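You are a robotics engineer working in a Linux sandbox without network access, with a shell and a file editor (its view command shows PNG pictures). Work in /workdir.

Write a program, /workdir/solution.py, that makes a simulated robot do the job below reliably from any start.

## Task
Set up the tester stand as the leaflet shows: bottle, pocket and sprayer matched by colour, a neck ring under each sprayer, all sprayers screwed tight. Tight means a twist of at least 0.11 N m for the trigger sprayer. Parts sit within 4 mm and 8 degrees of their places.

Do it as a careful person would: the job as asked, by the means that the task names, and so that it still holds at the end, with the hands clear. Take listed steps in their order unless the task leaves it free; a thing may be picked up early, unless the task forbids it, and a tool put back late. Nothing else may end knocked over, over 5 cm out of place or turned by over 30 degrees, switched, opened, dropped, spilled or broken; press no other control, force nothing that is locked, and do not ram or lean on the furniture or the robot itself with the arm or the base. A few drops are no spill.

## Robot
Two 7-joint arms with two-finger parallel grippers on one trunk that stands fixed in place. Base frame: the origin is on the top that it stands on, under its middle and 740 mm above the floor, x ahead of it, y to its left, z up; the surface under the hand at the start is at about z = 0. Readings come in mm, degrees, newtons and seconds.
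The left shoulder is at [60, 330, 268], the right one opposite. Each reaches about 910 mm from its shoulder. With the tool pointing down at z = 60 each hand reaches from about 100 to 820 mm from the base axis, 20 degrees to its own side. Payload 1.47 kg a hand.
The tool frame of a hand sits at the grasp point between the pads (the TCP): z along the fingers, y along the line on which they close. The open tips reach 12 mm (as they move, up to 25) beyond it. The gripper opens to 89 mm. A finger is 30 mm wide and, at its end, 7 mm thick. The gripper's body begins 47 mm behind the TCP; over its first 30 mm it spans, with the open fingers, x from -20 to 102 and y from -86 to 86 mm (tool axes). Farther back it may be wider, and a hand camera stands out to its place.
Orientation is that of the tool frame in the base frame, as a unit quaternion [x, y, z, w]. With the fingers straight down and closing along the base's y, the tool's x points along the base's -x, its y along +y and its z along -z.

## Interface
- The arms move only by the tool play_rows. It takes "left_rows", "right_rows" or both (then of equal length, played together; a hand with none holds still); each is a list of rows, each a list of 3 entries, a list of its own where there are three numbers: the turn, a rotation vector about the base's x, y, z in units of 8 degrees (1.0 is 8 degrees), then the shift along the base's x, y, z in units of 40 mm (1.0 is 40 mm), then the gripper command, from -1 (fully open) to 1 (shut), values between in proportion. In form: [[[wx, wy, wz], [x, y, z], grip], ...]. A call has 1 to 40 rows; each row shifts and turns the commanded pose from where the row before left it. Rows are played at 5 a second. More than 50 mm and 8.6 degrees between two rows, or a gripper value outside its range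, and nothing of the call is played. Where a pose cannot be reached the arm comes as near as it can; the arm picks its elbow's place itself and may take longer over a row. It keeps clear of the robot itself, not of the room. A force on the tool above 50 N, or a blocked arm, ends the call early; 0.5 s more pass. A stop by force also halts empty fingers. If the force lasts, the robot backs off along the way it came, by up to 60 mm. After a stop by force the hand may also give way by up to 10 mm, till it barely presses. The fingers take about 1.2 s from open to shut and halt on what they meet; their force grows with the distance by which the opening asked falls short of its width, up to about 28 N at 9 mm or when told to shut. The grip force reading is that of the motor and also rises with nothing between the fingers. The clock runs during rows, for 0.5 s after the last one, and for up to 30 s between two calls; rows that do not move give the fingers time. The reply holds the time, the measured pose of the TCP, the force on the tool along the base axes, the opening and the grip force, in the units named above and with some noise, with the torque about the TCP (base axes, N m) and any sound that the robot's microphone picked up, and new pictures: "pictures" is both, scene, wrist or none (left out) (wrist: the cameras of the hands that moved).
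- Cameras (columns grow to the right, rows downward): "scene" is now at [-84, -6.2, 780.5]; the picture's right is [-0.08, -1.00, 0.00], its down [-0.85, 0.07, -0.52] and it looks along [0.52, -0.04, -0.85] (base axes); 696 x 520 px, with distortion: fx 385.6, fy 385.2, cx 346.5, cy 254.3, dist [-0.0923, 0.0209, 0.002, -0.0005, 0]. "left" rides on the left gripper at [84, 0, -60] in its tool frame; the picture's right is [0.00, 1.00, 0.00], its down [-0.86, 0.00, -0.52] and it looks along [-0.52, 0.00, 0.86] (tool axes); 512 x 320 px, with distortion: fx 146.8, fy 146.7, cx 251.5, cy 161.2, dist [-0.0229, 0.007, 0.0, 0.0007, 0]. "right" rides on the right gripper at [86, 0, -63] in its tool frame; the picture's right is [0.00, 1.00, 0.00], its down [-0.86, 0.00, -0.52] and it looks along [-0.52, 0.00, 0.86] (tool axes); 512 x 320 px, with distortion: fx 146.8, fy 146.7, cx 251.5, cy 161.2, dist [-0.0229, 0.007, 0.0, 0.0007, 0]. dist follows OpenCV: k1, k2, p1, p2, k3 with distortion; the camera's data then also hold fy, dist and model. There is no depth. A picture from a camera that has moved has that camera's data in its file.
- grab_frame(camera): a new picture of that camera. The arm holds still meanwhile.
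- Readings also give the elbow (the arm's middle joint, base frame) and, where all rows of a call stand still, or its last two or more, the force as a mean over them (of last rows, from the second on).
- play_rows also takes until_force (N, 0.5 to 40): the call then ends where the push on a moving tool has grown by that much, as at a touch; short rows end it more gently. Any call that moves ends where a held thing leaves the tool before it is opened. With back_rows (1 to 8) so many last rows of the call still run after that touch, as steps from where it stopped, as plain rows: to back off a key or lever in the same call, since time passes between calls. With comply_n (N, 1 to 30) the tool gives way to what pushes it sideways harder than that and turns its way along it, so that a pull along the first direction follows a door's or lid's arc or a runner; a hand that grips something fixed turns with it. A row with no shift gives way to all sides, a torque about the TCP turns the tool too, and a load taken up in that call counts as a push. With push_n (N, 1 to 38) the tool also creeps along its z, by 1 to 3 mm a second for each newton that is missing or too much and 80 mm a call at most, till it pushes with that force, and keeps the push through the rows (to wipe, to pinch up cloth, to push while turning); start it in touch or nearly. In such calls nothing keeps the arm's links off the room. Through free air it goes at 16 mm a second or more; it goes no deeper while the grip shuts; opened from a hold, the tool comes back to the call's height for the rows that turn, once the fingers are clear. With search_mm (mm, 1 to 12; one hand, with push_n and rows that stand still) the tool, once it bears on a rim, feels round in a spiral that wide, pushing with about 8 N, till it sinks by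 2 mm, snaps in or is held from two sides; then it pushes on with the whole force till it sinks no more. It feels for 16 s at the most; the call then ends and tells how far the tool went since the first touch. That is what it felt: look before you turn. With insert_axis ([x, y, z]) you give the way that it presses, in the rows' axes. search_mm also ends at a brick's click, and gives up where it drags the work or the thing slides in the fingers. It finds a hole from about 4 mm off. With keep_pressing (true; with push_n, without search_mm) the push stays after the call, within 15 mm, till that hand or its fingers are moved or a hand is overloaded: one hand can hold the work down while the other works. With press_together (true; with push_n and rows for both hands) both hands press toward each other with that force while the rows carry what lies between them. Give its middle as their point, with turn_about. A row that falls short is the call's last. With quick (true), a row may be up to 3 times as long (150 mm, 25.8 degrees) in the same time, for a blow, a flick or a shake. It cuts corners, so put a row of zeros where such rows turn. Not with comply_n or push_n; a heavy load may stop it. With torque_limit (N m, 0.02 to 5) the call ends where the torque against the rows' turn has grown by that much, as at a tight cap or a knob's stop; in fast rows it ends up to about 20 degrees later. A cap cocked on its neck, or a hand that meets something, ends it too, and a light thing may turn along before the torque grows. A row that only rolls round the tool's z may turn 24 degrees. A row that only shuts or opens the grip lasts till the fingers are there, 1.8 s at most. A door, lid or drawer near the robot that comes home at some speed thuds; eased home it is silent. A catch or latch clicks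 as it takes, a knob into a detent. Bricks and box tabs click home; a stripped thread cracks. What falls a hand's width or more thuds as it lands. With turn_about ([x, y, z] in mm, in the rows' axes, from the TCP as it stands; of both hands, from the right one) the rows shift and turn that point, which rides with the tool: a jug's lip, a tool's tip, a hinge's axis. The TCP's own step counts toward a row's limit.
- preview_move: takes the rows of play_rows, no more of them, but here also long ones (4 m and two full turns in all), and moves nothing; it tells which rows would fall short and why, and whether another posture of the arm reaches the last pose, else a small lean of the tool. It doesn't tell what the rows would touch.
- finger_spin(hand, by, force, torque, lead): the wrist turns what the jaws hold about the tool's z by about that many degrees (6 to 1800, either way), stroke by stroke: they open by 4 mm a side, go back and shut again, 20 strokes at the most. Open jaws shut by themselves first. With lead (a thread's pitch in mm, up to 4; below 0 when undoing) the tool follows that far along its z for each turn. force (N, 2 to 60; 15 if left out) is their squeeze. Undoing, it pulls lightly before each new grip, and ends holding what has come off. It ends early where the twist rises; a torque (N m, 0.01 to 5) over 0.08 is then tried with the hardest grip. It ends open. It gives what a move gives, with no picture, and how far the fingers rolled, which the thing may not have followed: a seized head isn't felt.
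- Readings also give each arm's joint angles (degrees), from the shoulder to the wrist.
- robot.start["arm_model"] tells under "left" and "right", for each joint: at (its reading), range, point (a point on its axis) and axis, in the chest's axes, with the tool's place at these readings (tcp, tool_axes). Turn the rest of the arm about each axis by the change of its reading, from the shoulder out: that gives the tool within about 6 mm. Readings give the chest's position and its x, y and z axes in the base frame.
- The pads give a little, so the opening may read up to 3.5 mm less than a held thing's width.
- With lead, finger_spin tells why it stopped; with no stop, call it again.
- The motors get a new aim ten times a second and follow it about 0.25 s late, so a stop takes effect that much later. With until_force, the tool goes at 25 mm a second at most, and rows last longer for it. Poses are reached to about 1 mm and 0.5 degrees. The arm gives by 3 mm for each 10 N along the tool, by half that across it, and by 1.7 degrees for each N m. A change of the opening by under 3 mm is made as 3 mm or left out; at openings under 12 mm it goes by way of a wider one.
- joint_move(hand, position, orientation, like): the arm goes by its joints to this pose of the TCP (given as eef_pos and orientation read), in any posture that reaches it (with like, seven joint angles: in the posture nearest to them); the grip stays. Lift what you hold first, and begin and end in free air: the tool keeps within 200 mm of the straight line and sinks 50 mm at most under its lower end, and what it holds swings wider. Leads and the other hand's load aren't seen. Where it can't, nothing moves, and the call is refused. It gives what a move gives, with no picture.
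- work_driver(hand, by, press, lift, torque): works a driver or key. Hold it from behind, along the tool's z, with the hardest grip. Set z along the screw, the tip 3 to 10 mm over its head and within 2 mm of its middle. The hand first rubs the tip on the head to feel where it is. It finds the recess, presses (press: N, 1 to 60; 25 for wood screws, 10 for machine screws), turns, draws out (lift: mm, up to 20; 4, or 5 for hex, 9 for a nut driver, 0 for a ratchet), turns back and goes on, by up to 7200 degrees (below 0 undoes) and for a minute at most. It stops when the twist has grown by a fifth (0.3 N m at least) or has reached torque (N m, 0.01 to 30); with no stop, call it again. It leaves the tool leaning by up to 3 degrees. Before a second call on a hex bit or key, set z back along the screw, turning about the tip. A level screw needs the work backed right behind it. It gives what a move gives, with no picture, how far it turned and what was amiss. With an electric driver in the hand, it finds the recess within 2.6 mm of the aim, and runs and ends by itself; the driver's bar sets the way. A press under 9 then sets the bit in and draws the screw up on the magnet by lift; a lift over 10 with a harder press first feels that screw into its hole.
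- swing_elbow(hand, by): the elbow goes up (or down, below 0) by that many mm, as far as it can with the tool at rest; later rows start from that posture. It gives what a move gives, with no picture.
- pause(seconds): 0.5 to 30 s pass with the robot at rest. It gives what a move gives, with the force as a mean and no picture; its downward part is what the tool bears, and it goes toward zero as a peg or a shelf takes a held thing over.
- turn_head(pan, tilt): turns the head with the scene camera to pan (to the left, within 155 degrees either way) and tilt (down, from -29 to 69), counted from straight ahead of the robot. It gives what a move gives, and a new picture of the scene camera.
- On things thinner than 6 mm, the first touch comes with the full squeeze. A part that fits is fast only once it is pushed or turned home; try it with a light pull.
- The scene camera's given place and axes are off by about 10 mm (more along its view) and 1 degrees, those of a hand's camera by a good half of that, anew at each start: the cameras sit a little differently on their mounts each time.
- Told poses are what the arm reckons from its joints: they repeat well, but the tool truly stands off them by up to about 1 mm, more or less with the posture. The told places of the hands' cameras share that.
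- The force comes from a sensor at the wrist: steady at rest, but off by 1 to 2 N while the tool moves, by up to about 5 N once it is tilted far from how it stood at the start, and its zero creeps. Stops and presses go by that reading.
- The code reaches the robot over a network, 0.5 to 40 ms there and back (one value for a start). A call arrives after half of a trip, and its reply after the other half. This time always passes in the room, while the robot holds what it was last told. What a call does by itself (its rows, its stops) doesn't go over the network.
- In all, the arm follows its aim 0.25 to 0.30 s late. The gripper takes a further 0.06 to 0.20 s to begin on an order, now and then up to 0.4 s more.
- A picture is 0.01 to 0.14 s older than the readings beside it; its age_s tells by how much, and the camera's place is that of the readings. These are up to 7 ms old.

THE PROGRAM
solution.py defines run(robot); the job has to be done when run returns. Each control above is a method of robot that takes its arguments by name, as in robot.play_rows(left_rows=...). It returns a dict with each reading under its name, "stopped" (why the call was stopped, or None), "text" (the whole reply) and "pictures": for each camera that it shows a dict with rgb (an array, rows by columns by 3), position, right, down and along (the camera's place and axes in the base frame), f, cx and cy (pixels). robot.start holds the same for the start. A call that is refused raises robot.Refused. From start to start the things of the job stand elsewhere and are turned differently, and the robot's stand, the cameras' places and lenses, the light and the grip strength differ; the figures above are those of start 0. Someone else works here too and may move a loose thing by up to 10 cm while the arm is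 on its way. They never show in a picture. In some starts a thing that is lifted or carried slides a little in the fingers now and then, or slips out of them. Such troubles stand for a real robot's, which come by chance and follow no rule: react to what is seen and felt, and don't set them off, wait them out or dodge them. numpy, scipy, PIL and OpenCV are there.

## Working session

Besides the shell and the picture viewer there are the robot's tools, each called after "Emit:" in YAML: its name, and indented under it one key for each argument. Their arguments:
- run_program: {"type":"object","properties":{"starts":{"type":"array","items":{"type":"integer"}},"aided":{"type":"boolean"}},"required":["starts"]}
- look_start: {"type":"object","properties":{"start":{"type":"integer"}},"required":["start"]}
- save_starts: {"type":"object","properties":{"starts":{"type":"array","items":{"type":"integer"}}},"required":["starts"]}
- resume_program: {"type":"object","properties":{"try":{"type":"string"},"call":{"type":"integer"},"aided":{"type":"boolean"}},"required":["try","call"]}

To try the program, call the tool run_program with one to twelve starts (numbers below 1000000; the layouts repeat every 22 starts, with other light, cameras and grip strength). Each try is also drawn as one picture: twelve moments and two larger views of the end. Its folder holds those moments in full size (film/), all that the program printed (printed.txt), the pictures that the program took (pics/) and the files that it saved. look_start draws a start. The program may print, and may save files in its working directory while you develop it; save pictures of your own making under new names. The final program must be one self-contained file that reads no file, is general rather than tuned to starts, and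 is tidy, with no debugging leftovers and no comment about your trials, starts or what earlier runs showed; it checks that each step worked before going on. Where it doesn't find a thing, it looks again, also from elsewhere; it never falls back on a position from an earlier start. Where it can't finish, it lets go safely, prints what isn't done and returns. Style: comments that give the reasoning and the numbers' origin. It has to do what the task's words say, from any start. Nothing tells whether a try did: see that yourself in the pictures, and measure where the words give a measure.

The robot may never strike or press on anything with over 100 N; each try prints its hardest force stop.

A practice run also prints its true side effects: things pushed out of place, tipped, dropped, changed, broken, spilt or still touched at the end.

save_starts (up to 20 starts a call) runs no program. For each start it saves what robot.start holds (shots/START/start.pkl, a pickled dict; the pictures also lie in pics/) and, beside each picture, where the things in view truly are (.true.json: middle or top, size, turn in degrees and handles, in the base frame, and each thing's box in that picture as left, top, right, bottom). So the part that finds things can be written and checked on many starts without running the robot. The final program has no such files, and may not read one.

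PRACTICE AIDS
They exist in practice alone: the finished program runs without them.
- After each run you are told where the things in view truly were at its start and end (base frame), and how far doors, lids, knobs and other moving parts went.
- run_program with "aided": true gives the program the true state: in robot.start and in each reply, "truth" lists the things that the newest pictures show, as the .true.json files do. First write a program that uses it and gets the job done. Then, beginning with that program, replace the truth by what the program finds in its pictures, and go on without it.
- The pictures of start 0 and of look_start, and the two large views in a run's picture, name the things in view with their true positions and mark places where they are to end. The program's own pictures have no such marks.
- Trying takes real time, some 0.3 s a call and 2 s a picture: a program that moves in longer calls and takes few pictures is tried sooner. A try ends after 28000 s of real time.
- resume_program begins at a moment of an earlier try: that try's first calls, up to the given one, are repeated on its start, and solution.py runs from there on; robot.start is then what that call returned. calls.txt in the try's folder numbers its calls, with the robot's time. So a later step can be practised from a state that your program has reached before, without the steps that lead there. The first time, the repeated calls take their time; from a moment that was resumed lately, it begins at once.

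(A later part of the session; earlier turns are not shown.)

View /workdir/v/a.png

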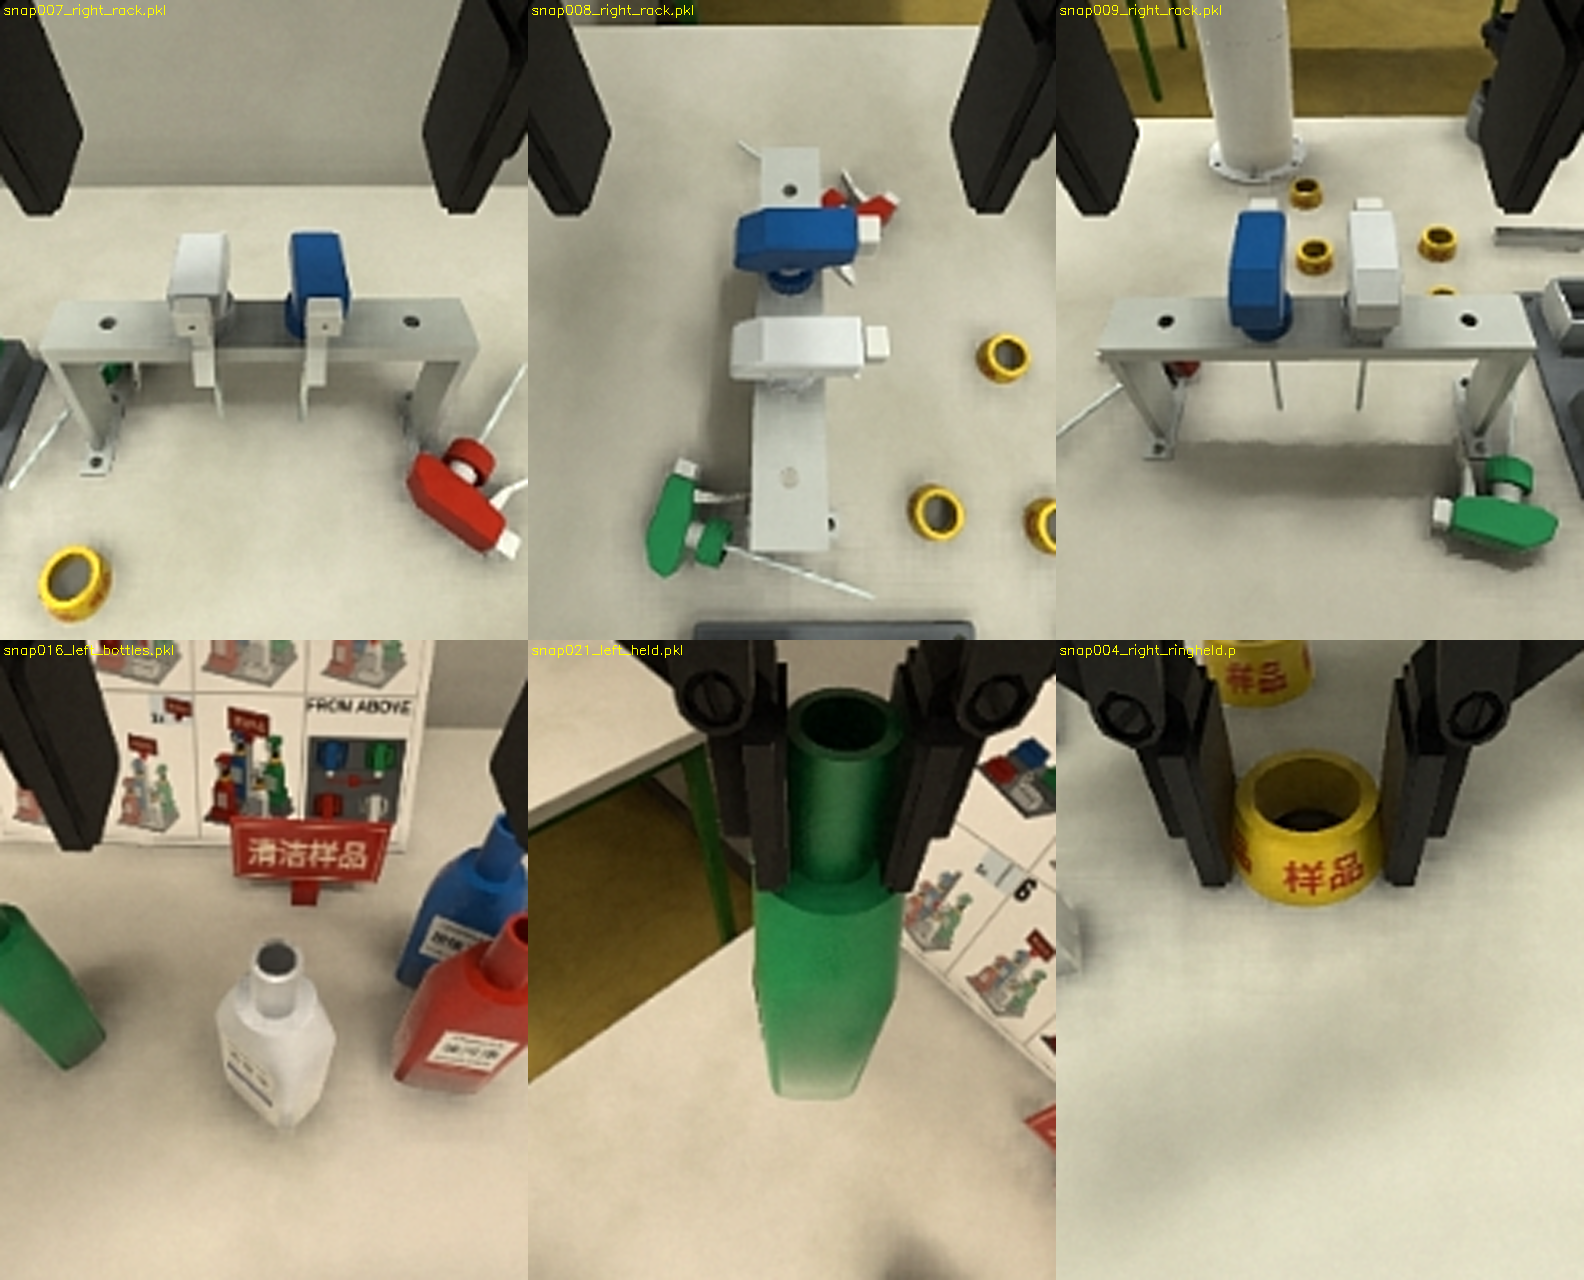

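```bash
cd /workdir/dev; cat > s1_geom.py <<'EOF'
import itertools
import math

import cv2
import numpy as np
from scipy.spatial.transform import Rotation

X, Y, Z = np.eye(3)
HANDS = ('left', 'right')
COLOURS = ('white', 'red', 'green', 'blue')     # the leaflet's order: front row first


class Trouble(Exception):
    """A step did not work; the message says what was seen or felt."""


# ---------------------------------------------------------------- geometry (mm, degrees)

def unit(v):
    v = np.asarray(v, float)
    return v / np.maximum(np.linalg.norm(v, axis=-1, keepdims=True), 1e-12)


def shift(x=0.0, y=0.0, z=0.0):
    pose = np.eye(4)
    pose[:3, 3] = x, y, z
    return pose


def turn(axis, angle=1.0):
    pose = np.eye(4)
    pose[:3, :3] = Rotation.from_rotvec(np.multiply(axis, angle), degrees=True).as_matrix()
    return pose


def inverse(pose):
    return np.linalg.inv(pose)


def moved(pose, points):
    return np.asarray(points, float) @ pose[:3, :3].T + pose[:3, 3]


def rotvec(pose):
    return Rotation.from_matrix(pose[..., :3, :3]).as_rotvec(degrees=True)


def twist(step):
    """The small motion (three shifts, three turns) as a pose."""
    return shift(*step[:3]) @ turn(step[3:])


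def at(point, pose):
    """The orientation of pose, put at point."""
    pose = pose.copy()
    pose[:3, 3] = point
    return pose


def wrap(angle, period=360.0):
    return (angle + period / 2) % period - period / 2


def heading(pose):
    return math.degrees(math.atan2(pose[1, 0], pose[0, 0]))


def lean(pose):
    return math.degrees(math.acos(np.clip(pose[2, 2], -1, 1)))


def apart(a, b):
    return float(np.linalg.norm(a[:3, 3] - b[:3, 3]))


DOWN = turn(Y, 180)     # the tool pointing down, its camera on the robot's side


# ---------------------------------------------------------------- surfaces

# How the materials look, as (red, green, blue) over the table's own colour in that picture.
LOOKS = {'table': (1.0, 1.0, 1.0), 'white': (1.0, 1.0, 1.08), 'red': (0.72, 0.18, 0.16),
         'green': (0.14, 0.55, 0.36), 'blue': (0.15, 0.38, 0.75), 'yellow': (0.98, 0.8, 0.16),
         'slate': (0.42, 0.44, 0.5), 'steel': (0.88, 0.9, 0.94), 'post': (0.65, 0.66, 0.66),
         'dark': (0.15, 0.15, 0.15), 'print': (0.9, 0.9, 0.9), 'robot': (0.5, 0.5, 0.5)}
MATERIAL = {name: index for index, name in enumerate(LOOKS)}


def oblong(a, b, z, x=0.0, y=0.0):
    return np.array([[x + i * a / 2, y + j * b / 2, z] for i, j in ((1, -1), (1, 1), (-1, 1), (-1, -1))])


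def rounded(a, b, radius, z, count=6):
    corners = []
    for quarter, (i, j) in enumerate(((1, 1), (-1, 1), (-1, -1), (1, -1))):
        t = (quarter + (np.arange(count) + 0.5) / count) * math.pi / 2
        corners.append(np.c_[i * (a / 2 - radius) + radius * np.cos(t),
                             j * (b / 2 - radius) + radius * np.sin(t), np.full(count, z)])
    return np.vstack(corners)


def circle(diameter, z, count=6):
    return rounded(diameter, diameter, diameter / 2, z, count)


def solid(*rings):
    """The rings of a loft with both ends closed."""
    rings = np.array(rings, float)
    ends = np.broadcast_to(rings.mean(1, keepdims=True), rings.shape)
    return np.concatenate([ends[:1], rings, ends[-1:]])


def hollow(*rings):
    """The rings of a loft that closes on itself, as a pipe's wall does."""
    return np.array(rings + rings[:2], float)


def block(a, b, z0, z1, x=0.0, y=0.0):
    return solid(oblong(a, b, z0, x, y), oblong(a, b, z1, x, y))


def rod(diameter, z0, z1, count=6):
    return solid(circle(diameter, z0, count), circle(diameter, z1, count))


def slab(outline, widths):
    """An anticlockwise outline in x and z, made as thick along y as widths says at each corner."""
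    (x, z), half = np.transpose(outline), np.broadcast_to(widths, len(outline)) / 2
    return solid(np.c_[x, half, z], np.c_[x, -half, z])


class Shape:
    """Lofted surfaces: parts are (material, rings), or (one material a band, rings)."""

    def __init__(self, *parts):
        quads, edges, materials, first, faces = [], [], [], 0, 0
        for material, rings in parts:
            bands, around = len(rings) - 1, rings.shape[1]
            here = first + np.arange(rings.size // 3).reshape(-1, around)
            ahead = np.roll(here, -1, 1)
            face = faces + np.arange(bands * around).reshape(bands, around)
            quads.append(np.stack([here[:-1], ahead[:-1], ahead[1:], here[1:]], -1).reshape(-1, 4))
            edges.append(np.stack([here[1:-1], ahead[1:-1], face[:-1], face[1:]], -1).reshape(-1, 4))
            edges.append(np.stack([here[:-1], here[1:], np.roll(face, 1, 1), face], -1).reshape(-1, 4))
            names = [material] * bands if isinstance(material, str) else material
            materials.append(np.repeat([MATERIAL[name] for name in names], around))
            first, faces = first + here.size, faces + face.size
        self.corners = np.vstack([rings.reshape(-1, 3) for _, rings in parts])
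        self.edges, self.material = np.vstack(edges), np.concatenate(materials)
        self.quads = self.corners[np.vstack(quads)]
        self.centres = self.quads.mean(1)
        self.normals = unit(np.cross(self.quads[:, 2] - self.quads[:, 0], self.quads[:, 3] - self.quads[:, 1]))
        a, b = self.edges[:, 2], self.edges[:, 3]
        self.creased = ((self.normals[a] * self.normals[b]).sum(1) < 0.8) | (self.material[a] != self.material[b])
        self.middle = (self.corners.min(0) + self.corners.max(0)) / 2
        self.radius = np.linalg.norm(self.corners - self.middle, axis=1).max()
        self.clouds = {}

    def cloud(self, pitch):
        """Points on the surface about pitch apart, with their normals and materials."""
        if pitch not in self.clouds:
            points, face = [], []
            for index, (a, b, c, d) in enumerate(self.quads):
                s, t = (np.linspace(0, 1, 2 + int(max(np.linalg.norm(one), np.linalg.norm(two)) / pitch))
                        for one, two in ((b - a, c - d), (d - a, c - b)))
                s, t = (grid.reshape(-1, 1) for grid in np.meshgrid(s, t))
                points.append((a + (b - a) * s) * (1 - t) + (d + (c - d) * s) * t)
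                face += [index] * len(s)
            points, face = np.vstack(points), np.array(face)
            keep = np.unique(np.round(points / pitch), axis=0, return_index=True)[1]
            self.clouds[pitch] = points[keep], self.normals[face[keep]], self.material[face[keep]]
        return self.clouds[pitch]

    def hit(self, eye, rays):
        """How far each unit ray from eye goes to the surface, and the material that it meets."""
        depth, material = np.full(len(rays), np.inf), np.zeros(len(rays), int)
        to_middle = self.middle - eye
        beyond = to_middle @ to_middle - self.radius ** 2
        near = np.flatnonzero(rays @ to_middle > (math.sqrt(beyond) if beyond > 0 else -np.inf))
        height = ((self.centres - eye) * self.normals).sum(1)
        front = np.flatnonzero(height < 0)
        if len(near) and len(front):
            quads = self.quads[front] - eye
            sides = np.cross(np.roll(quads, -1, 1), quads)
            inside = np.all([rays[near] @ sides[:, k].T >= 0 for k in range(4)], 0)
            ray, face = np.nonzero(inside)
            ray, face = near[ray], front[face]
            way = height[face] / np.minimum((rays[ray] * self.normals[face]).sum(1), -1e-9)
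            order = np.argsort(-way)        # the nearest hit of a ray is written last
            depth[ray[order]], material[ray[order]] = way[order], self.material[face[order]]
        return depth, material


class Thing:
    def __init__(self, kind, shape, pose=None, colour=None):
        self.kind, self.shape, self.pose, self.colour = kind, shape, pose, colour
        self.name = f'{colour} {kind}' if colour in COLOURS and kind != 'sign' else kind

    def put(self, pose):
        """The same thing at another pose."""
        return Thing(self.kind, self.shape, pose, self.colour)

    def points(self, pitch=4.0):
        return moved(self.pose, self.shape.cloud(pitch)[0])

    def middle(self):
        return moved(self.pose, self.shape.middle)


def cast(eye, rays, things):
    """Depth and material along unit rays from eye; what meets nothing counts as table."""
    depth, material = np.full(len(rays), np.inf), np.zeros(len(rays), int)
    for thing in things:
        turned = thing.pose[:3, :3]
        way, met = thing.shape.hit((eye - thing.pose[:3, 3]) @ turned, rays @ turned)
        nearer = way < depth
        depth[nearer], material[nearer] = way[nearer], met[nearer]
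    return depth, material

EOF
cat > s3_view.py <<'EOF'
from s1_geom import *  #DEV

# ---------------------------------------------------------------- pictures

def features(colours):
    """Chromaticity, which shading leaves alone, and a little brightness for the grey things."""
    total = colours.sum(-1, keepdims=True)
    return np.concatenate([(colours - total / 3) / (total + 0.25), 0.06 * total], -1)


EXPECTED = features(np.array(list(LOOKS.values())))


class Camera:
    """Holds what a camera's told pose is off by, as a pose in the camera's own frame."""

    def __init__(self):
        self.error = np.eye(4)


class View:
    """One picture, with the parts of the robot that were about when it was taken."""

    def __init__(self, picture, camera, robot_parts):
        axes = np.array([picture['right'], picture['down'], picture['along']], float).T
        self.told = shift(*picture['position'])
        self.told[:3, :3] = Rotation.from_matrix(axes).as_matrix()
        self.camera, self.robot_parts = camera, robot_parts
        self.lens = np.array([[picture['f'], 0, picture['cx']], [0, picture['fy'], picture['cy']], [0, 0, 1.0]])
        self.distortion = np.array(picture['dist'], float)
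        self.size = np.array(picture['rgb'].shape[1::-1])
        rgb = picture['rgb'].astype(np.float32)
        self.image = rgb / self.table_colour(rgb)

    @property
    def pose(self):
        return self.told @ self.camera.error

    @property
    def eye(self):
        return self.pose[:3, 3]

    def project(self, points):
        pose = self.pose
        local = (np.asarray(points, float) - pose[:3, 3]) @ pose[:3, :3]
        # Points behind the lens are pushed far out of the picture.
        x, y = (np.where(local[..., 2] > 1, np.clip(local[..., k] / np.maximum(local[..., 2], 1), -3, 3), 3)
                for k in (0, 1))
        k1, k2, p1, p2, k3 = self.distortion
        r = x * x + y * y
        gain = 1 + r * (k1 + r * (k2 + r * k3))
        bent = np.stack([x * gain + 2 * p1 * x * y + p2 * (r + 2 * x * x),
                         y * gain + p1 * (r + 2 * y * y) + 2 * p2 * x * y], -1)
        return bent * self.lens.diagonal()[:2] + self.lens[:2, 2]

    def rays(self, pixels):
        flat = cv2.undistortPoints(np.asarray(pixels, float).reshape(-1, 1, 2), self.lens, self.distortion)
        return unit(np.c_[flat[:, 0], np.ones(len(flat))] @ self.pose[:3, :3].T)

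    def within(self, pixels, border=0):
        return np.all((pixels >= border) & (pixels <= self.size - 1 - border), -1)

    def table_colour(self, rgb):
        """The table fills most of the work area and is brighter than most of what lies on it."""
        grid = np.stack(np.meshgrid(np.arange(0, 620, 10.0), np.arange(-600, 700, 10.0), [0.0]), -1).reshape(-1, 3)
        pixels = self.project(grid)
        seen = self.within(pixels)
        seen[seen] = np.isinf(cast(self.eye, unit(grid[seen] - self.eye), self.robot_parts)[0])
        u, v = pixels[seen].astype(int).T
        colours = rgb[v, u] if len(u) > 200 else rgb.reshape(-1, 3)
        low, high = np.percentile(colours.sum(1), (45, 85))
        return np.median(colours[(colours.sum(1) >= low) & (colours.sum(1) <= high)], 0)

    def outline(self, thing, others):
        """Visible points on the thing's edges where two materials meet, about 2 px apart.

        Gives the points, their pixels, the edges' normals there and the colour step expected along those.
        """
        shape, eye = thing.shape, self.eye
        front = ((moved(inverse(thing.pose), eye) - shape.centres) * shape.normals).sum(1) > 0
        a, b = front[shape.edges[:, 2]], front[shape.edges[:, 3]]
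        edges = shape.edges[(a != b) | (a & b & shape.creased)]
        start, end = (moved(thing.pose, shape.corners[edges[:, k]]) for k in (0, 1))
        length = np.minimum(np.linalg.norm(self.project(start) - self.project(end), axis=1), 200)
        total = np.cumsum(length)
        along = np.arange(1.0, total[-1] if len(total) else 0, 2.0)
        edge = np.searchsorted(total, along)
        points = end[edge] + (start[edge] - end[edge]) * ((total[edge] - along) / length[edge])[:, None]
        keep = self.within(self.project(points), 4)
        points, edge = points[keep], edge[keep]
        distance = np.linalg.norm(points - eye, axis=1)
        ray, direction = unit(points - eye), unit(end[edge] - start[edge])
        aside = unit(np.cross(ray, direction)) / self.lens[0, 0]
        depth, material = cast(eye, unit(np.vstack([ray, ray - aside, ray + aside])),
                               [thing, *others, *self.robot_parts])
        material = material.reshape(3, -1)
        keep = ((depth[:len(ray)] > distance - 1.5) & (material[1] != material[2])
                & np.all(material[1:] < MATERIAL['print'], 0))
        pixels = self.project(points)
        tangent = unit(self.project(points + 0.1 * direction) - pixels)
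        normal = np.c_[-tangent[:, 1], tangent[:, 0]]
        normal *= np.sign(((self.project(points + aside * distance[:, None]) - pixels) * normal).sum(1))[:, None]
        return points[keep], pixels[keep], normal[keep], (EXPECTED[material[2]] - EXPECTED[material[1]])[keep]

    def find_edges(self, pixels, normal, expected, reach):
        """Along each normal, the offset of the likeliest edge within reach, and how much it is worth (0..1)."""
        offsets = np.arange(-reach - 1.5, reach + 1.6, 0.25)
        line = pixels[:, None] + normal[:, None] * offsets[:, None]
        profile = 0
        for step in (-1, 0, 1):
            spots = (line + step * normal[:, None, ::-1] * (1, -1)).astype(np.float32)
            profile += cv2.remap(self.image, spots, None, cv2.INTER_CUBIC, borderMode=cv2.BORDER_REPLICATE) / 3
        profile = np.maximum(profile, 0)
        slope = np.linalg.norm(profile[:, 8:-4] - profile[:, 4:-8], axis=2)
        change = features(profile[:, 12:]) - features(profile[:, :-12])
        agreement = np.clip((unit(change) * unit(expected)[:, None]).sum(2), 0, 1) ** 2
        # Pale things are lighter or darker than the table as the light falls, so any step will do.
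        agreement[np.linalg.norm(expected, axis=1) < 0.04] = 0.7
        offsets = offsets[6:-6]
        peak = np.zeros(slope.shape, bool)
        peak[:, 1:-1] = (slope[:, 1:-1] >= slope[:, :-2]) & (slope[:, 1:-1] > slope[:, 2:])
        score = peak * np.sqrt(slope) * agreement * np.exp(-(offsets / reach) ** 2)
        row, best = np.arange(len(score)), np.clip(score.argmax(1), 1, len(offsets) - 2)
        before, top, after = (slope[row, best + k] for k in (-1, 0, 1))
        fine = np.clip(0.5 * (before - after) / np.minimum(before - 2 * top + after, -1e-6), -1, 1)
        # Grain alone makes slopes of up to about 0.03 of the table's brightness.
        worth = np.clip((top - 0.03) / 0.07, 0, 1) * np.minimum(agreement[row, best] / 0.6, 1)
        return offsets[best] + 0.25 * fine, worth * (score[row, best] > 0)

EOF
cat > sf.py <<'EOF'
# dev: shape fitting with free dimensions
from s3_view import *
import pickle,glob
CAMS={}
def hand_pose(l,h):
    p=shift(*l[h+'_eef_pos']); p[:3,:3]=Rotation.from_quat(l[h+'_orientation']).as_matrix(); return p
def tipz(w): return 12+math.sqrt(55**2-(35.465-(88.8-w)/2)**2)-42.04
def fingers(w,g=2):
    t=tipz(w); P=[]
    for s in (1,-1):
        for a,y0,y1,z0,z1 in [(30,0,8,t-13,t),(30,0,13,t-38,t-12),(34,-3,26,t-52,t-36),(34,-w/2,42,t-90,t-50)]:
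            P.append(('robot',block(a+2*g,y1-y0+2*g,z0-g,z1+g,0,s*(w/2+(y0+y1)/2))))
    P.append(('robot',block(50,110,-77,-45)))
    return Shape(*P)
def load(pat,key='a'):
    out=[]
    for f in sorted(glob.glob(pat)):
        d=pickle.load(open(f,'rb')); cam=f.split('/')[-1].split('_')[1]; l=d['last']
        parts=[Thing('robot',fingers(l[h+'_grip_width']),hand_pose(l,h)) for h in HANDS]
        v=View(d['pic'],CAMS.setdefault(cam,Camera()),parts); v.f=f; v.cam=cam; v.l=l; v.d=d; out.append(v)
    return out
def setcal(P):
    for c,cam in CAMS.items(): cam.error=twist([P.get(f'{c}{i}',0) for i in range(6)])
def fit(build,P,free,views,reaches=(4,3,2,2,1.5,1.5),prior=0.05,quiet=False):
    "build(P,view)->(list of fitted things, list of others); point motion by nearest edge parametrisation"
    P=dict(P)
    for k in free: P.setdefault(k,0.)
    x0=np.array([P[k] for k in free],float); x=x0.copy()
    for reach in reaches:
        setcal(P); obs=[]
        for v in views:
            th,ot=build(P,v)
            for i,t in enumerate(th):
                pts,uv,nr,ex=v.outline(t,ot+th[:i]+th[i+1:])
                if not len(pts): continue
                off,w=v.find_edges(uv,nr,ex,reach)
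                C=moved(t.pose,t.shape.corners); A,B=C[t.shape.edges[:,0]],C[t.shape.edges[:,1]]; D=B-A
                s=np.clip(((pts[:,None]-A)*D).sum(2)/np.maximum((D*D).sum(1),1e-9),0,1)
                e=np.linalg.norm(A+D*s[...,None]-pts[:,None],axis=2).argmin(1); s=s[np.arange(len(e)),e][:,None]
                sg=np.sign(ex[:,3])*(np.abs(ex[:,3])>0.04)
                obs.append((v,i,t.shape.edges[e,0],t.shape.edges[e,1],s,uv+nr*off[:,None],nr,sg,w))
        def res(x):
            Q=dict(P); Q.update(zip(free,x)); setcal(Q); r=[]; last=None
            for v,i,a,b,s,tg,nr,sg,w in obs:
                if v is not last and (last is None or getattr(build,'perview',0)): th=build(Q,v)[0]
                last=v; C=moved(th[i].pose,th[i].shape.corners)
                r.append(((v.project(C[a]*(1-s)+C[b]*s)-tg)*nr).sum(1)+sg*Q.get('bias'+v.cam,0))
            return np.concatenate(r)
        W=np.concatenate([o[-1] for o in obs]); r=res(x)
        J=np.array([(res(x+0.01*np.eye(len(x))[i])-r)/0.01 for i in range(len(x))]).T
        dx=np.zeros(len(x))
        for _ in range(6):
            w=W/(1+((r+J@dx)/(0.3*reach))**2)
            A=(J.T*w)@J+prior*np.eye(len(x)); dx=-np.linalg.solve(A,(J.T*w)@r+prior*(x-x0))
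        x=x+dx; P.update(zip(free,x))
    setcal(P)
    if not quiet:
        sd=0.5*np.sqrt(np.diag(np.linalg.inv(A)))
        print('rms %.3f n %d/%d'%(np.sqrt((w*(r+J@dx)**2).sum()/w.sum()),w.sum(),len(w)),' '.join(f'{k}={P[k]:.2f}' + (f'(±{s:.1f})' if s>.3 else '') for k,s in zip(free,sd)))
    return P
def tile(v,th,ot,size=500,pad=8):
    o=[v.outline(t,ot+th[:i]+th[i+1:]) for i,t in enumerate(th)]
    uv=np.vstack([a[1] for a in o]); nr=np.vstack([a[2] for a in o]); ex=np.vstack([a[3] for a in o])
    if not len(uv): return np.zeros((size,size,3),np.uint8)
    off,w=v.find_edges(uv,nr,ex,1.5)
    c=(uv.min(0)+uv.max(0))/2; h=(uv.max(0)-uv.min(0)).max()/2+pad; k=size/2/h*(1 if v.size[0]>600 else -1)
    im=cv2.warpAffine(np.clip(v.image[:,:,::-1]*190,0,255).astype(np.uint8),np.array([[k,0,size/2-k*c[0]],[0,k,size/2-k*c[1]]]),(size,size),flags=cv2.INTER_CUBIC)
    for p,g in zip(size/2+k*(uv-c),(w>0.4)&(np.abs(off)<0.8)): cv2.circle(im,(int(p[0]*16),int(p[1]*16)),18,(255,0,255) if g else (0,0,0),-1,cv2.LINE_AA,4)
    return im
def sheet(out,ims,cols):
    ims=list(ims)
    while len(ims)%cols: ims.append(np.zeros_like(ims[0]))
    cv2.imwrite(out,np.vstack([np.hstack(ims[i:i+cols]) for i in range(0,len(ims),cols)]))
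def draw(out,build,P,views,cols=3,size=500):
    setcal(P); sheet(out,[tile(v,*build(P,v),size=size) for v in views],cols)
EOF
cat > m3.py <<'EOF'
from sf import *
V=load('/workdir/runs/005_start20/snap*stand*')
def pocket(a,b,z0,h,x,y,wall,lip):
    return hollow(oblong(a,b,z0,x,y),oblong(a+2*wall,b+2*wall,z0,x,y),oblong(a+2*wall,b+2*wall,z0+h-4,x,y),oblong(a+2*lip,b+2*lip,z0+h,x,y),oblong(a,b,z0+h-3,x,y))
def stand(P,v):
    g=P.get
    parts=[('slate',block(g('pa'),g('pb'),0,g('ph'),g('px'))),('slate',block(g('ra'),g('rb'),g('ph'),g('rh'),g('rx')))]
    for c,sx,sy in (('white',-1,-1),('red',-1,1),('green',1,-1),('blue',1,1)):
        parts.append((c,pocket(g('a'),g('b'),g('ph') if sx<0 else g('rh'),g('h'),sx*g('dx'),sy*g('dy'),g('w'),g('lip'))))
    parts.append(('steel',pocket(g('sa'),g('sa'),g('ph'),g('sh'),g('sx'),0,g('sw'),g('slip'))))
    return [Thing('stand',Shape(*parts),shift(g('X'),g('Y'),0)@turn(Z,g('yaw')))],[]
if __name__=='__main__':
    P=pickle.load(open('P20.pkl','rb'))
    P.update(pa=190,pb=225,ph=8,px=0,ra=66,rb=204,rh=38,rx=56,a=46,b=66,h=33,dx=56,dy=56,w=2.5,lip=3.5,sa=17,sh=37,sx=0,sw=3,slip=4,biasleft=0,biasright=0)
    cal=[f'{c}{i}' for c in ('left','right') for i in range(6)]
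    P=fit(stand,P,cal+['X','Y','yaw'],V,(3,2))
    P=fit(stand,P,cal+[k for k in P if k not in cal and k not in('Z',)],V,(2,2,1.5,1.5,1.2))
    P=fit(stand,dict(P,ph=8,rh=38),cal+[k for k in P if k not in cal and k not in('Z','ph','rh')],V,(2,2,1.5,1.5,1.2))
    pickle.dump(P,open('P20b.pkl','wb'))
    draw('../v/a.png',stand,P,[V[i] for i in (0,1,2,4,5,8)],size=520)
EOF
time python3 m3.py
```

```text
rms 0.401 n 5537/8905 left0=7.78 left1=0.86 left2=8.06 left3=-0.37 left4=0.24 left5=-0.88 right0=-4.76 right1=-0.51 right2=-1.75 right3=-0.11 right4=0.44 right5=-0.43 X=400.91 Y=49.22 yaw=0.66
rms 0.234 n 5401/8686 left0=9.23 left1=-0.80 left2=0.52(±0.5) left3=-0.65 left4=0.00 left5=-0.59 right0=-3.89 right1=-1.21 right2=-9.32(±0.5) right3=-0.19 right4=0.24 right5=-0.14 pa=195.81(±0.3) pb=230.65(±0.4) ph=7.41 px=0.10 ra=69.95 rb=208.65(±0.4) rh=37.82 rx=59.05 a=45.70 b=65.94 h=33.79 dx=58.19 dy=58.25 w=3.61 sa=17.41(±0.3) sh=36.82 sx=0.00 sw=3.40 X=400.36 Y=49.60 yaw=0.35 lip=4.16 slip=3.80 biasleft=-0.06 biasright=-0.08
rms 0.235 n 5360/8658 left0=9.39 left1=-1.05 left2=-0.97(±0.4) left3=-0.72 left4=-0.02 left5=-0.54 right0=-3.77 right1=-1.32 right2=-10.72(±0.4) right3=-0.23 right4=0.21 right5=-0.09 pa=196.51(±0.3) pb=231.48(±0.3) px=0.12 ra=70.38 rb=209.77(±0.4) rx=59.32 a=45.91 b=66.19 h=33.87 dx=58.46 dy=58.50 w=3.65 sa=17.45 sh=36.50 sx=-0.04 sw=3.38 X=400.32 Y=49.66 yaw=0.30 lip=4.18 slip=3.85 biasleft=-0.06 biasright=-0.10
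real	0m5.433s
user	0m9.821s
sys	0m0.451s
```

```bash
cd /workdir && ls -la . dev runs | head -100 && cat dev/s1_geom.py
```

```text
.:
total 44
drwxr-xr-x  8 agent agent 4096 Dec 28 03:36 .
drwxr-xr-x 22 root  root  4096 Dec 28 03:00 ..
drwxr-xr-x  2 agent agent 4096 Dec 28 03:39 dev
drwxr-xr-x  2 agent agent 4096 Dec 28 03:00 pics
drwxr-xr-x 10 agent agent 4096 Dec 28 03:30 runs
drwxr-xr-x 24 agent agent 4096 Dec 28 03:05 shots
-rw-r--r--  1 agent agent 4260 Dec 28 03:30 solution.py
drwxr-xr-x  3 agent agent 4096 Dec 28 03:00 start0
drwxr-xr-x  2 agent agent 4096 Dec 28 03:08 v

dev:
total 108
drwxr-xr-x 2 agent agent 4096 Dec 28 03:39 .
drwxr-xr-x 8 agent agent 4096 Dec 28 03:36 ..
-rw-r--r-- 1 agent agent  937 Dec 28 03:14 P20.pkl
-rw-r--r-- 1 agent agent 1015 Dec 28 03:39 P20b.pkl
-rw-r--r-- 1 agent agent  914 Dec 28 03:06 e1.py
-rw-r--r-- 1 agent agent 1926 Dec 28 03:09 e2.py
-rw-r--r-- 1 agent agent 2253 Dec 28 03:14 e3.py
-rw-r--r-- 1 agent agent 2724 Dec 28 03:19 e4.py
-rw-r--r-- 1 agent agent  858 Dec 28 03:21 e5.py
-rw-r--r-- 1 agent agent  428 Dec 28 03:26 e6.py
-rw-r--r-- 1 agent agent  841 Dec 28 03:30 e7.py
-rw-r--r-- 1 agent agent  885 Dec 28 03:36 k1.py
-rw-r--r-- 1 agent agent 1658 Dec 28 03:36 kin0.py
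-rw-r--r-- 1 agent agent 3419 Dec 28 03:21 lib0.py
-rw-r--r-- 1 agent agent 1422 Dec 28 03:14 m1.py
-rw-r--r-- 1 agent agent 1590 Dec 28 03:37 m2.py
-rw-r--r-- 1 agent agent 1449 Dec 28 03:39 m3.py
-rw-r--r-- 1 agent agent 8603 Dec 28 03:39 s1_geom.py
-rw-r--r-- 1 agent agent 6900 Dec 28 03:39 s3_view.py
-rw-r--r-- 1 agent agent 4269 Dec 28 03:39 sf.py
-rw-r--r-- 1 agent agent  968 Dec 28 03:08 show.py
-rw-r--r-- 1 agent agent 8044 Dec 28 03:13 vis0.py

runs:
total 40
drwxr-xr-x 10 agent agent 4096 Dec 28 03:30 .
drwxr-xr-x  8 agent agent 4096 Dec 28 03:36 ..
drwxr-xr-x  3 agent agent 4096 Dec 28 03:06 003_start2
drwxr-xr-x  4 agent agent 4096 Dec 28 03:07 004_start0
drwxr-xr-x  4 agent agent 4096 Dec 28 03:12 005_start20
drwxr-xr-x  4 agent agent 4096 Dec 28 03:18 006_start20
drwxr-xr-x  4 agent agent 4096 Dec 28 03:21 007_start20
drwxr-xr-x  4 agent agent 4096 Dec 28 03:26 008_start20
drwxr-xr-x  4 agent agent 4096 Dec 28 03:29 009_start20
drwxr-xr-x  4 agent agent 4096 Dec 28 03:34 010_start20
import itertools
import math

import cv2
import numpy as np
from scipy.spatial.transform import Rotation

X, Y, Z = np.eye(3)
HANDS = ('left', 'right')
COLOURS = ('white', 'red', 'green', 'blue')     # the leaflet's order: front row first


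class Trouble(Exception):
    """A step did not work; the message says what was seen or felt."""


# ---------------------------------------------------------------- geometry (mm, degrees)

def unit(v):
    v = np.asarray(v, float)
    return v / np.maximum(np.linalg.norm(v, axis=-1, keepdims=True), 1e-12)


def shift(x=0.0, y=0.0, z=0.0):
    pose = np.eye(4)
    pose[:3, 3] = x, y, z
    return pose


def turn(axis, angle=1.0):
    pose = np.eye(4)
    pose[:3, :3] = Rotation.from_rotvec(np.multiply(axis, angle), degrees=True).as_matrix()
    return pose


def inverse(pose):
    return np.linalg.inv(pose)


def moved(pose, points):
    return np.asarray(points, float) @ pose[:3, :3].T + pose[:3, 3]


def rotvec(pose):
    return Rotation.from_matrix(pose[..., :3, :3]).as_rotvec(degrees=True)


def twist(step):
    """The small motion (three shifts, three turns) as a pose."""
    return shift(*step[:3]) @ turn(step[3:])


def at(point, pose):
    """The orientation of pose, put at point."""
    pose = pose.copy()
    pose[:3, 3] = point
    return pose


def wrap(angle, period=360.0):
    return (angle + period / 2) % period - period / 2


def heading(pose):
    return math.degrees(math.atan2(pose[1, 0], pose[0, 0]))


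def lean(pose):
    return math.degrees(math.acos(np.clip(pose[2, 2], -1, 1)))


def apart(a, b):
    return float(np.linalg.norm(a[:3, 3] - b[:3, 3]))


DOWN = turn(Y, 180)     # the tool pointing down, its camera on the robot's side


# ---------------------------------------------------------------- surfaces

# How the materials look, as (red, green, blue) over the table's own colour in that picture.
LOOKS = {'table': (1.0, 1.0, 1.0), 'white': (1.0, 1.0, 1.08), 'red': (0.72, 0.18, 0.16),
         'green': (0.14, 0.55, 0.36), 'blue': (0.15, 0.38, 0.75), 'yellow': (0.98, 0.8, 0.16),
         'slate': (0.42, 0.44, 0.5), 'steel': (0.88, 0.9, 0.94), 'post': (0.65, 0.66, 0.66),
         'dark': (0.15, 0.15, 0.15), 'print': (0.9, 0.9, 0.9), 'robot': (0.5, 0.5, 0.5)}
MATERIAL = {name: index for index, name in enumerate(LOOKS)}


def oblong(a, b, z, x=0.0, y=0.0):
    return np.array([[x + i * a / 2, y + j * b / 2, z] for i, j in ((1, -1), (1, 1), (-1, 1), (-1, -1))])


def rounded(a, b, radius, z, count=6):
    corners = []
    for quarter, (i, j) in enumerate(((1, 1), (-1, 1), (-1, -1), (1, -1))):
        t = (quarter + (np.arange(count) + 0.5) / count) * math.pi / 2
        corners.append(np.c_[i * (a / 2 - radius) + radius * np.cos(t),
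                             j * (b / 2 - radius) + radius * np.sin(t), np.full(count, z)])
    return np.vstack(corners)


def circle(diameter, z, count=6):
    return rounded(diameter, diameter, diameter / 2, z, count)


def solid(*rings):
    """The rings of a loft with both ends closed."""
    rings = np.array(rings, float)
    ends = np.broadcast_to(rings.mean(1, keepdims=True), rings.shape)
    return np.concatenate([ends[:1], rings, ends[-1:]])


def hollow(*rings):
    """The rings of a loft that closes on itself, as a pipe's wall does."""
    return np.array(rings + rings[:2], float)


def block(a, b, z0, z1, x=0.0, y=0.0):
    return solid(oblong(a, b, z0, x, y), oblong(a, b, z1, x, y))


def rod(diameter, z0, z1, count=6):
    return solid(circle(diameter, z0, count), circle(diameter, z1, count))


def slab(outline, widths):
    """An anticlockwise outline in x and z, made as thick along y as widths says at each corner."""
    (x, z), half = np.transpose(outline), np.broadcast_to(widths, len(outline)) / 2
    return solid(np.c_[x, half, z], np.c_[x, -half, z])


class Shape:
    """Lofted surfaces: parts are (material, rings), or (one material a band, rings)."""

    def __init__(self, *parts):
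        quads, edges, materials, first, faces = [], [], [], 0, 0
        for material, rings in parts:
            bands, around = len(rings) - 1, rings.shape[1]
            here = first + np.arange(rings.size // 3).reshape(-1, around)
            ahead = np.roll(here, -1, 1)
            face = faces + np.arange(bands * around).reshape(bands, around)
            quads.append(np.stack([here[:-1], ahead[:-1], ahead[1:], here[1:]], -1).reshape(-1, 4))
            edges.append(np.stack([here[1:-1], ahead[1:-1], face[:-1], face[1:]], -1).reshape(-1, 4))
            edges.append(np.stack([here[:-1], here[1:], np.roll(face, 1, 1), face], -1).reshape(-1, 4))
            names = [material] * bands if isinstance(material, str) else material
            materials.append(np.repeat([MATERIAL[name] for name in names], around))
            first, faces = first + here.size, faces + face.size
        self.corners = np.vstack([rings.reshape(-1, 3) for _, rings in parts])
        self.edges, self.material = np.vstack(edges), np.concatenate(materials)
        self.quads = self.corners[np.vstack(quads)]
        self.centres = self.quads.mean(1)
        self.normals = unit(np.cross(self.quads[:, 2] - self.quads[:, 0], self.quads[:, 3] - self.quads[:, 1]))
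        a, b = self.edges[:, 2], self.edges[:, 3]
        self.creased = ((self.normals[a] * self.normals[b]).sum(1) < 0.8) | (self.material[a] != self.material[b])
        self.middle = (self.corners.min(0) + self.corners.max(0)) / 2
        self.radius = np.linalg.norm(self.corners - self.middle, axis=1).max()
        self.clouds = {}

    def cloud(self, pitch):
        """Points on the surface about pitch apart, with their normals and materials."""
        if pitch not in self.clouds:
            points, face = [], []
            for index, (a, b, c, d) in enumerate(self.quads):
                s, t = (np.linspace(0, 1, 2 + int(max(np.linalg.norm(one), np.linalg.norm(two)) / pitch))
                        for one, two in ((b - a, c - d), (d - a, c - b)))
                s, t = (grid.reshape(-1, 1) for grid in np.meshgrid(s, t))
                points.append((a + (b - a) * s) * (1 - t) + (d + (c - d) * s) * t)
                face += [index] * len(s)
            points, face = np.vstack(points), np.array(face)
            keep = np.unique(np.round(points / pitch), axis=0, return_index=True)[1]
            self.clouds[pitch] = points[keep], self.normals[face[keep]], self.material[face[keep]]
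        return self.clouds[pitch]

    def hit(self, eye, rays):
        """How far each unit ray from eye goes to the surface, and the material that it meets."""
        depth, material = np.full(len(rays), np.inf), np.zeros(len(rays), int)
        to_middle = self.middle - eye
        beyond = to_middle @ to_middle - self.radius ** 2
        near = np.flatnonzero(rays @ to_middle > (math.sqrt(beyond) if beyond > 0 else -np.inf))
        height = ((self.centres - eye) * self.normals).sum(1)
        front = np.flatnonzero(height < 0)
        if len(near) and len(front):
            quads = self.quads[front] - eye
            sides = np.cross(np.roll(quads, -1, 1), quads)
            inside = np.all([rays[near] @ sides[:, k].T >= 0 for k in range(4)], 0)
            ray, face = np.nonzero(inside)
            ray, face = near[ray], front[face]
            way = height[face] / np.minimum((rays[ray] * self.normals[face]).sum(1), -1e-9)
            order = np.argsort(-way)        # the nearest hit of a ray is written last
            depth[ray[order]], material[ray[order]] = way[order], self.material[face[order]]
        return depth, material


class Thing:
    def __init__(self, kind, shape, pose=None, colour=None):
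        self.kind, self.shape, self.pose, self.colour = kind, shape, pose, colour
        self.name = f'{colour} {kind}' if colour in COLOURS and kind != 'sign' else kind

    def put(self, pose):
        """The same thing at another pose."""
        return Thing(self.kind, self.shape, pose, self.colour)

    def points(self, pitch=4.0):
        return moved(self.pose, self.shape.cloud(pitch)[0])

    def middle(self):
        return moved(self.pose, self.shape.middle)


def cast(eye, rays, things):
    """Depth and material along unit rays from eye; what meets nothing counts as table."""
    depth, material = np.full(len(rays), np.inf), np.zeros(len(rays), int)
    for thing in things:
        turned = thing.pose[:3, :3]
        way, met = thing.shape.hit((eye - thing.pose[:3, 3]) @ turned, rays @ turned)
        nearer = way < depth
        depth[nearer], material[nearer] = way[nearer], met[nearer]
    return depth, material
```

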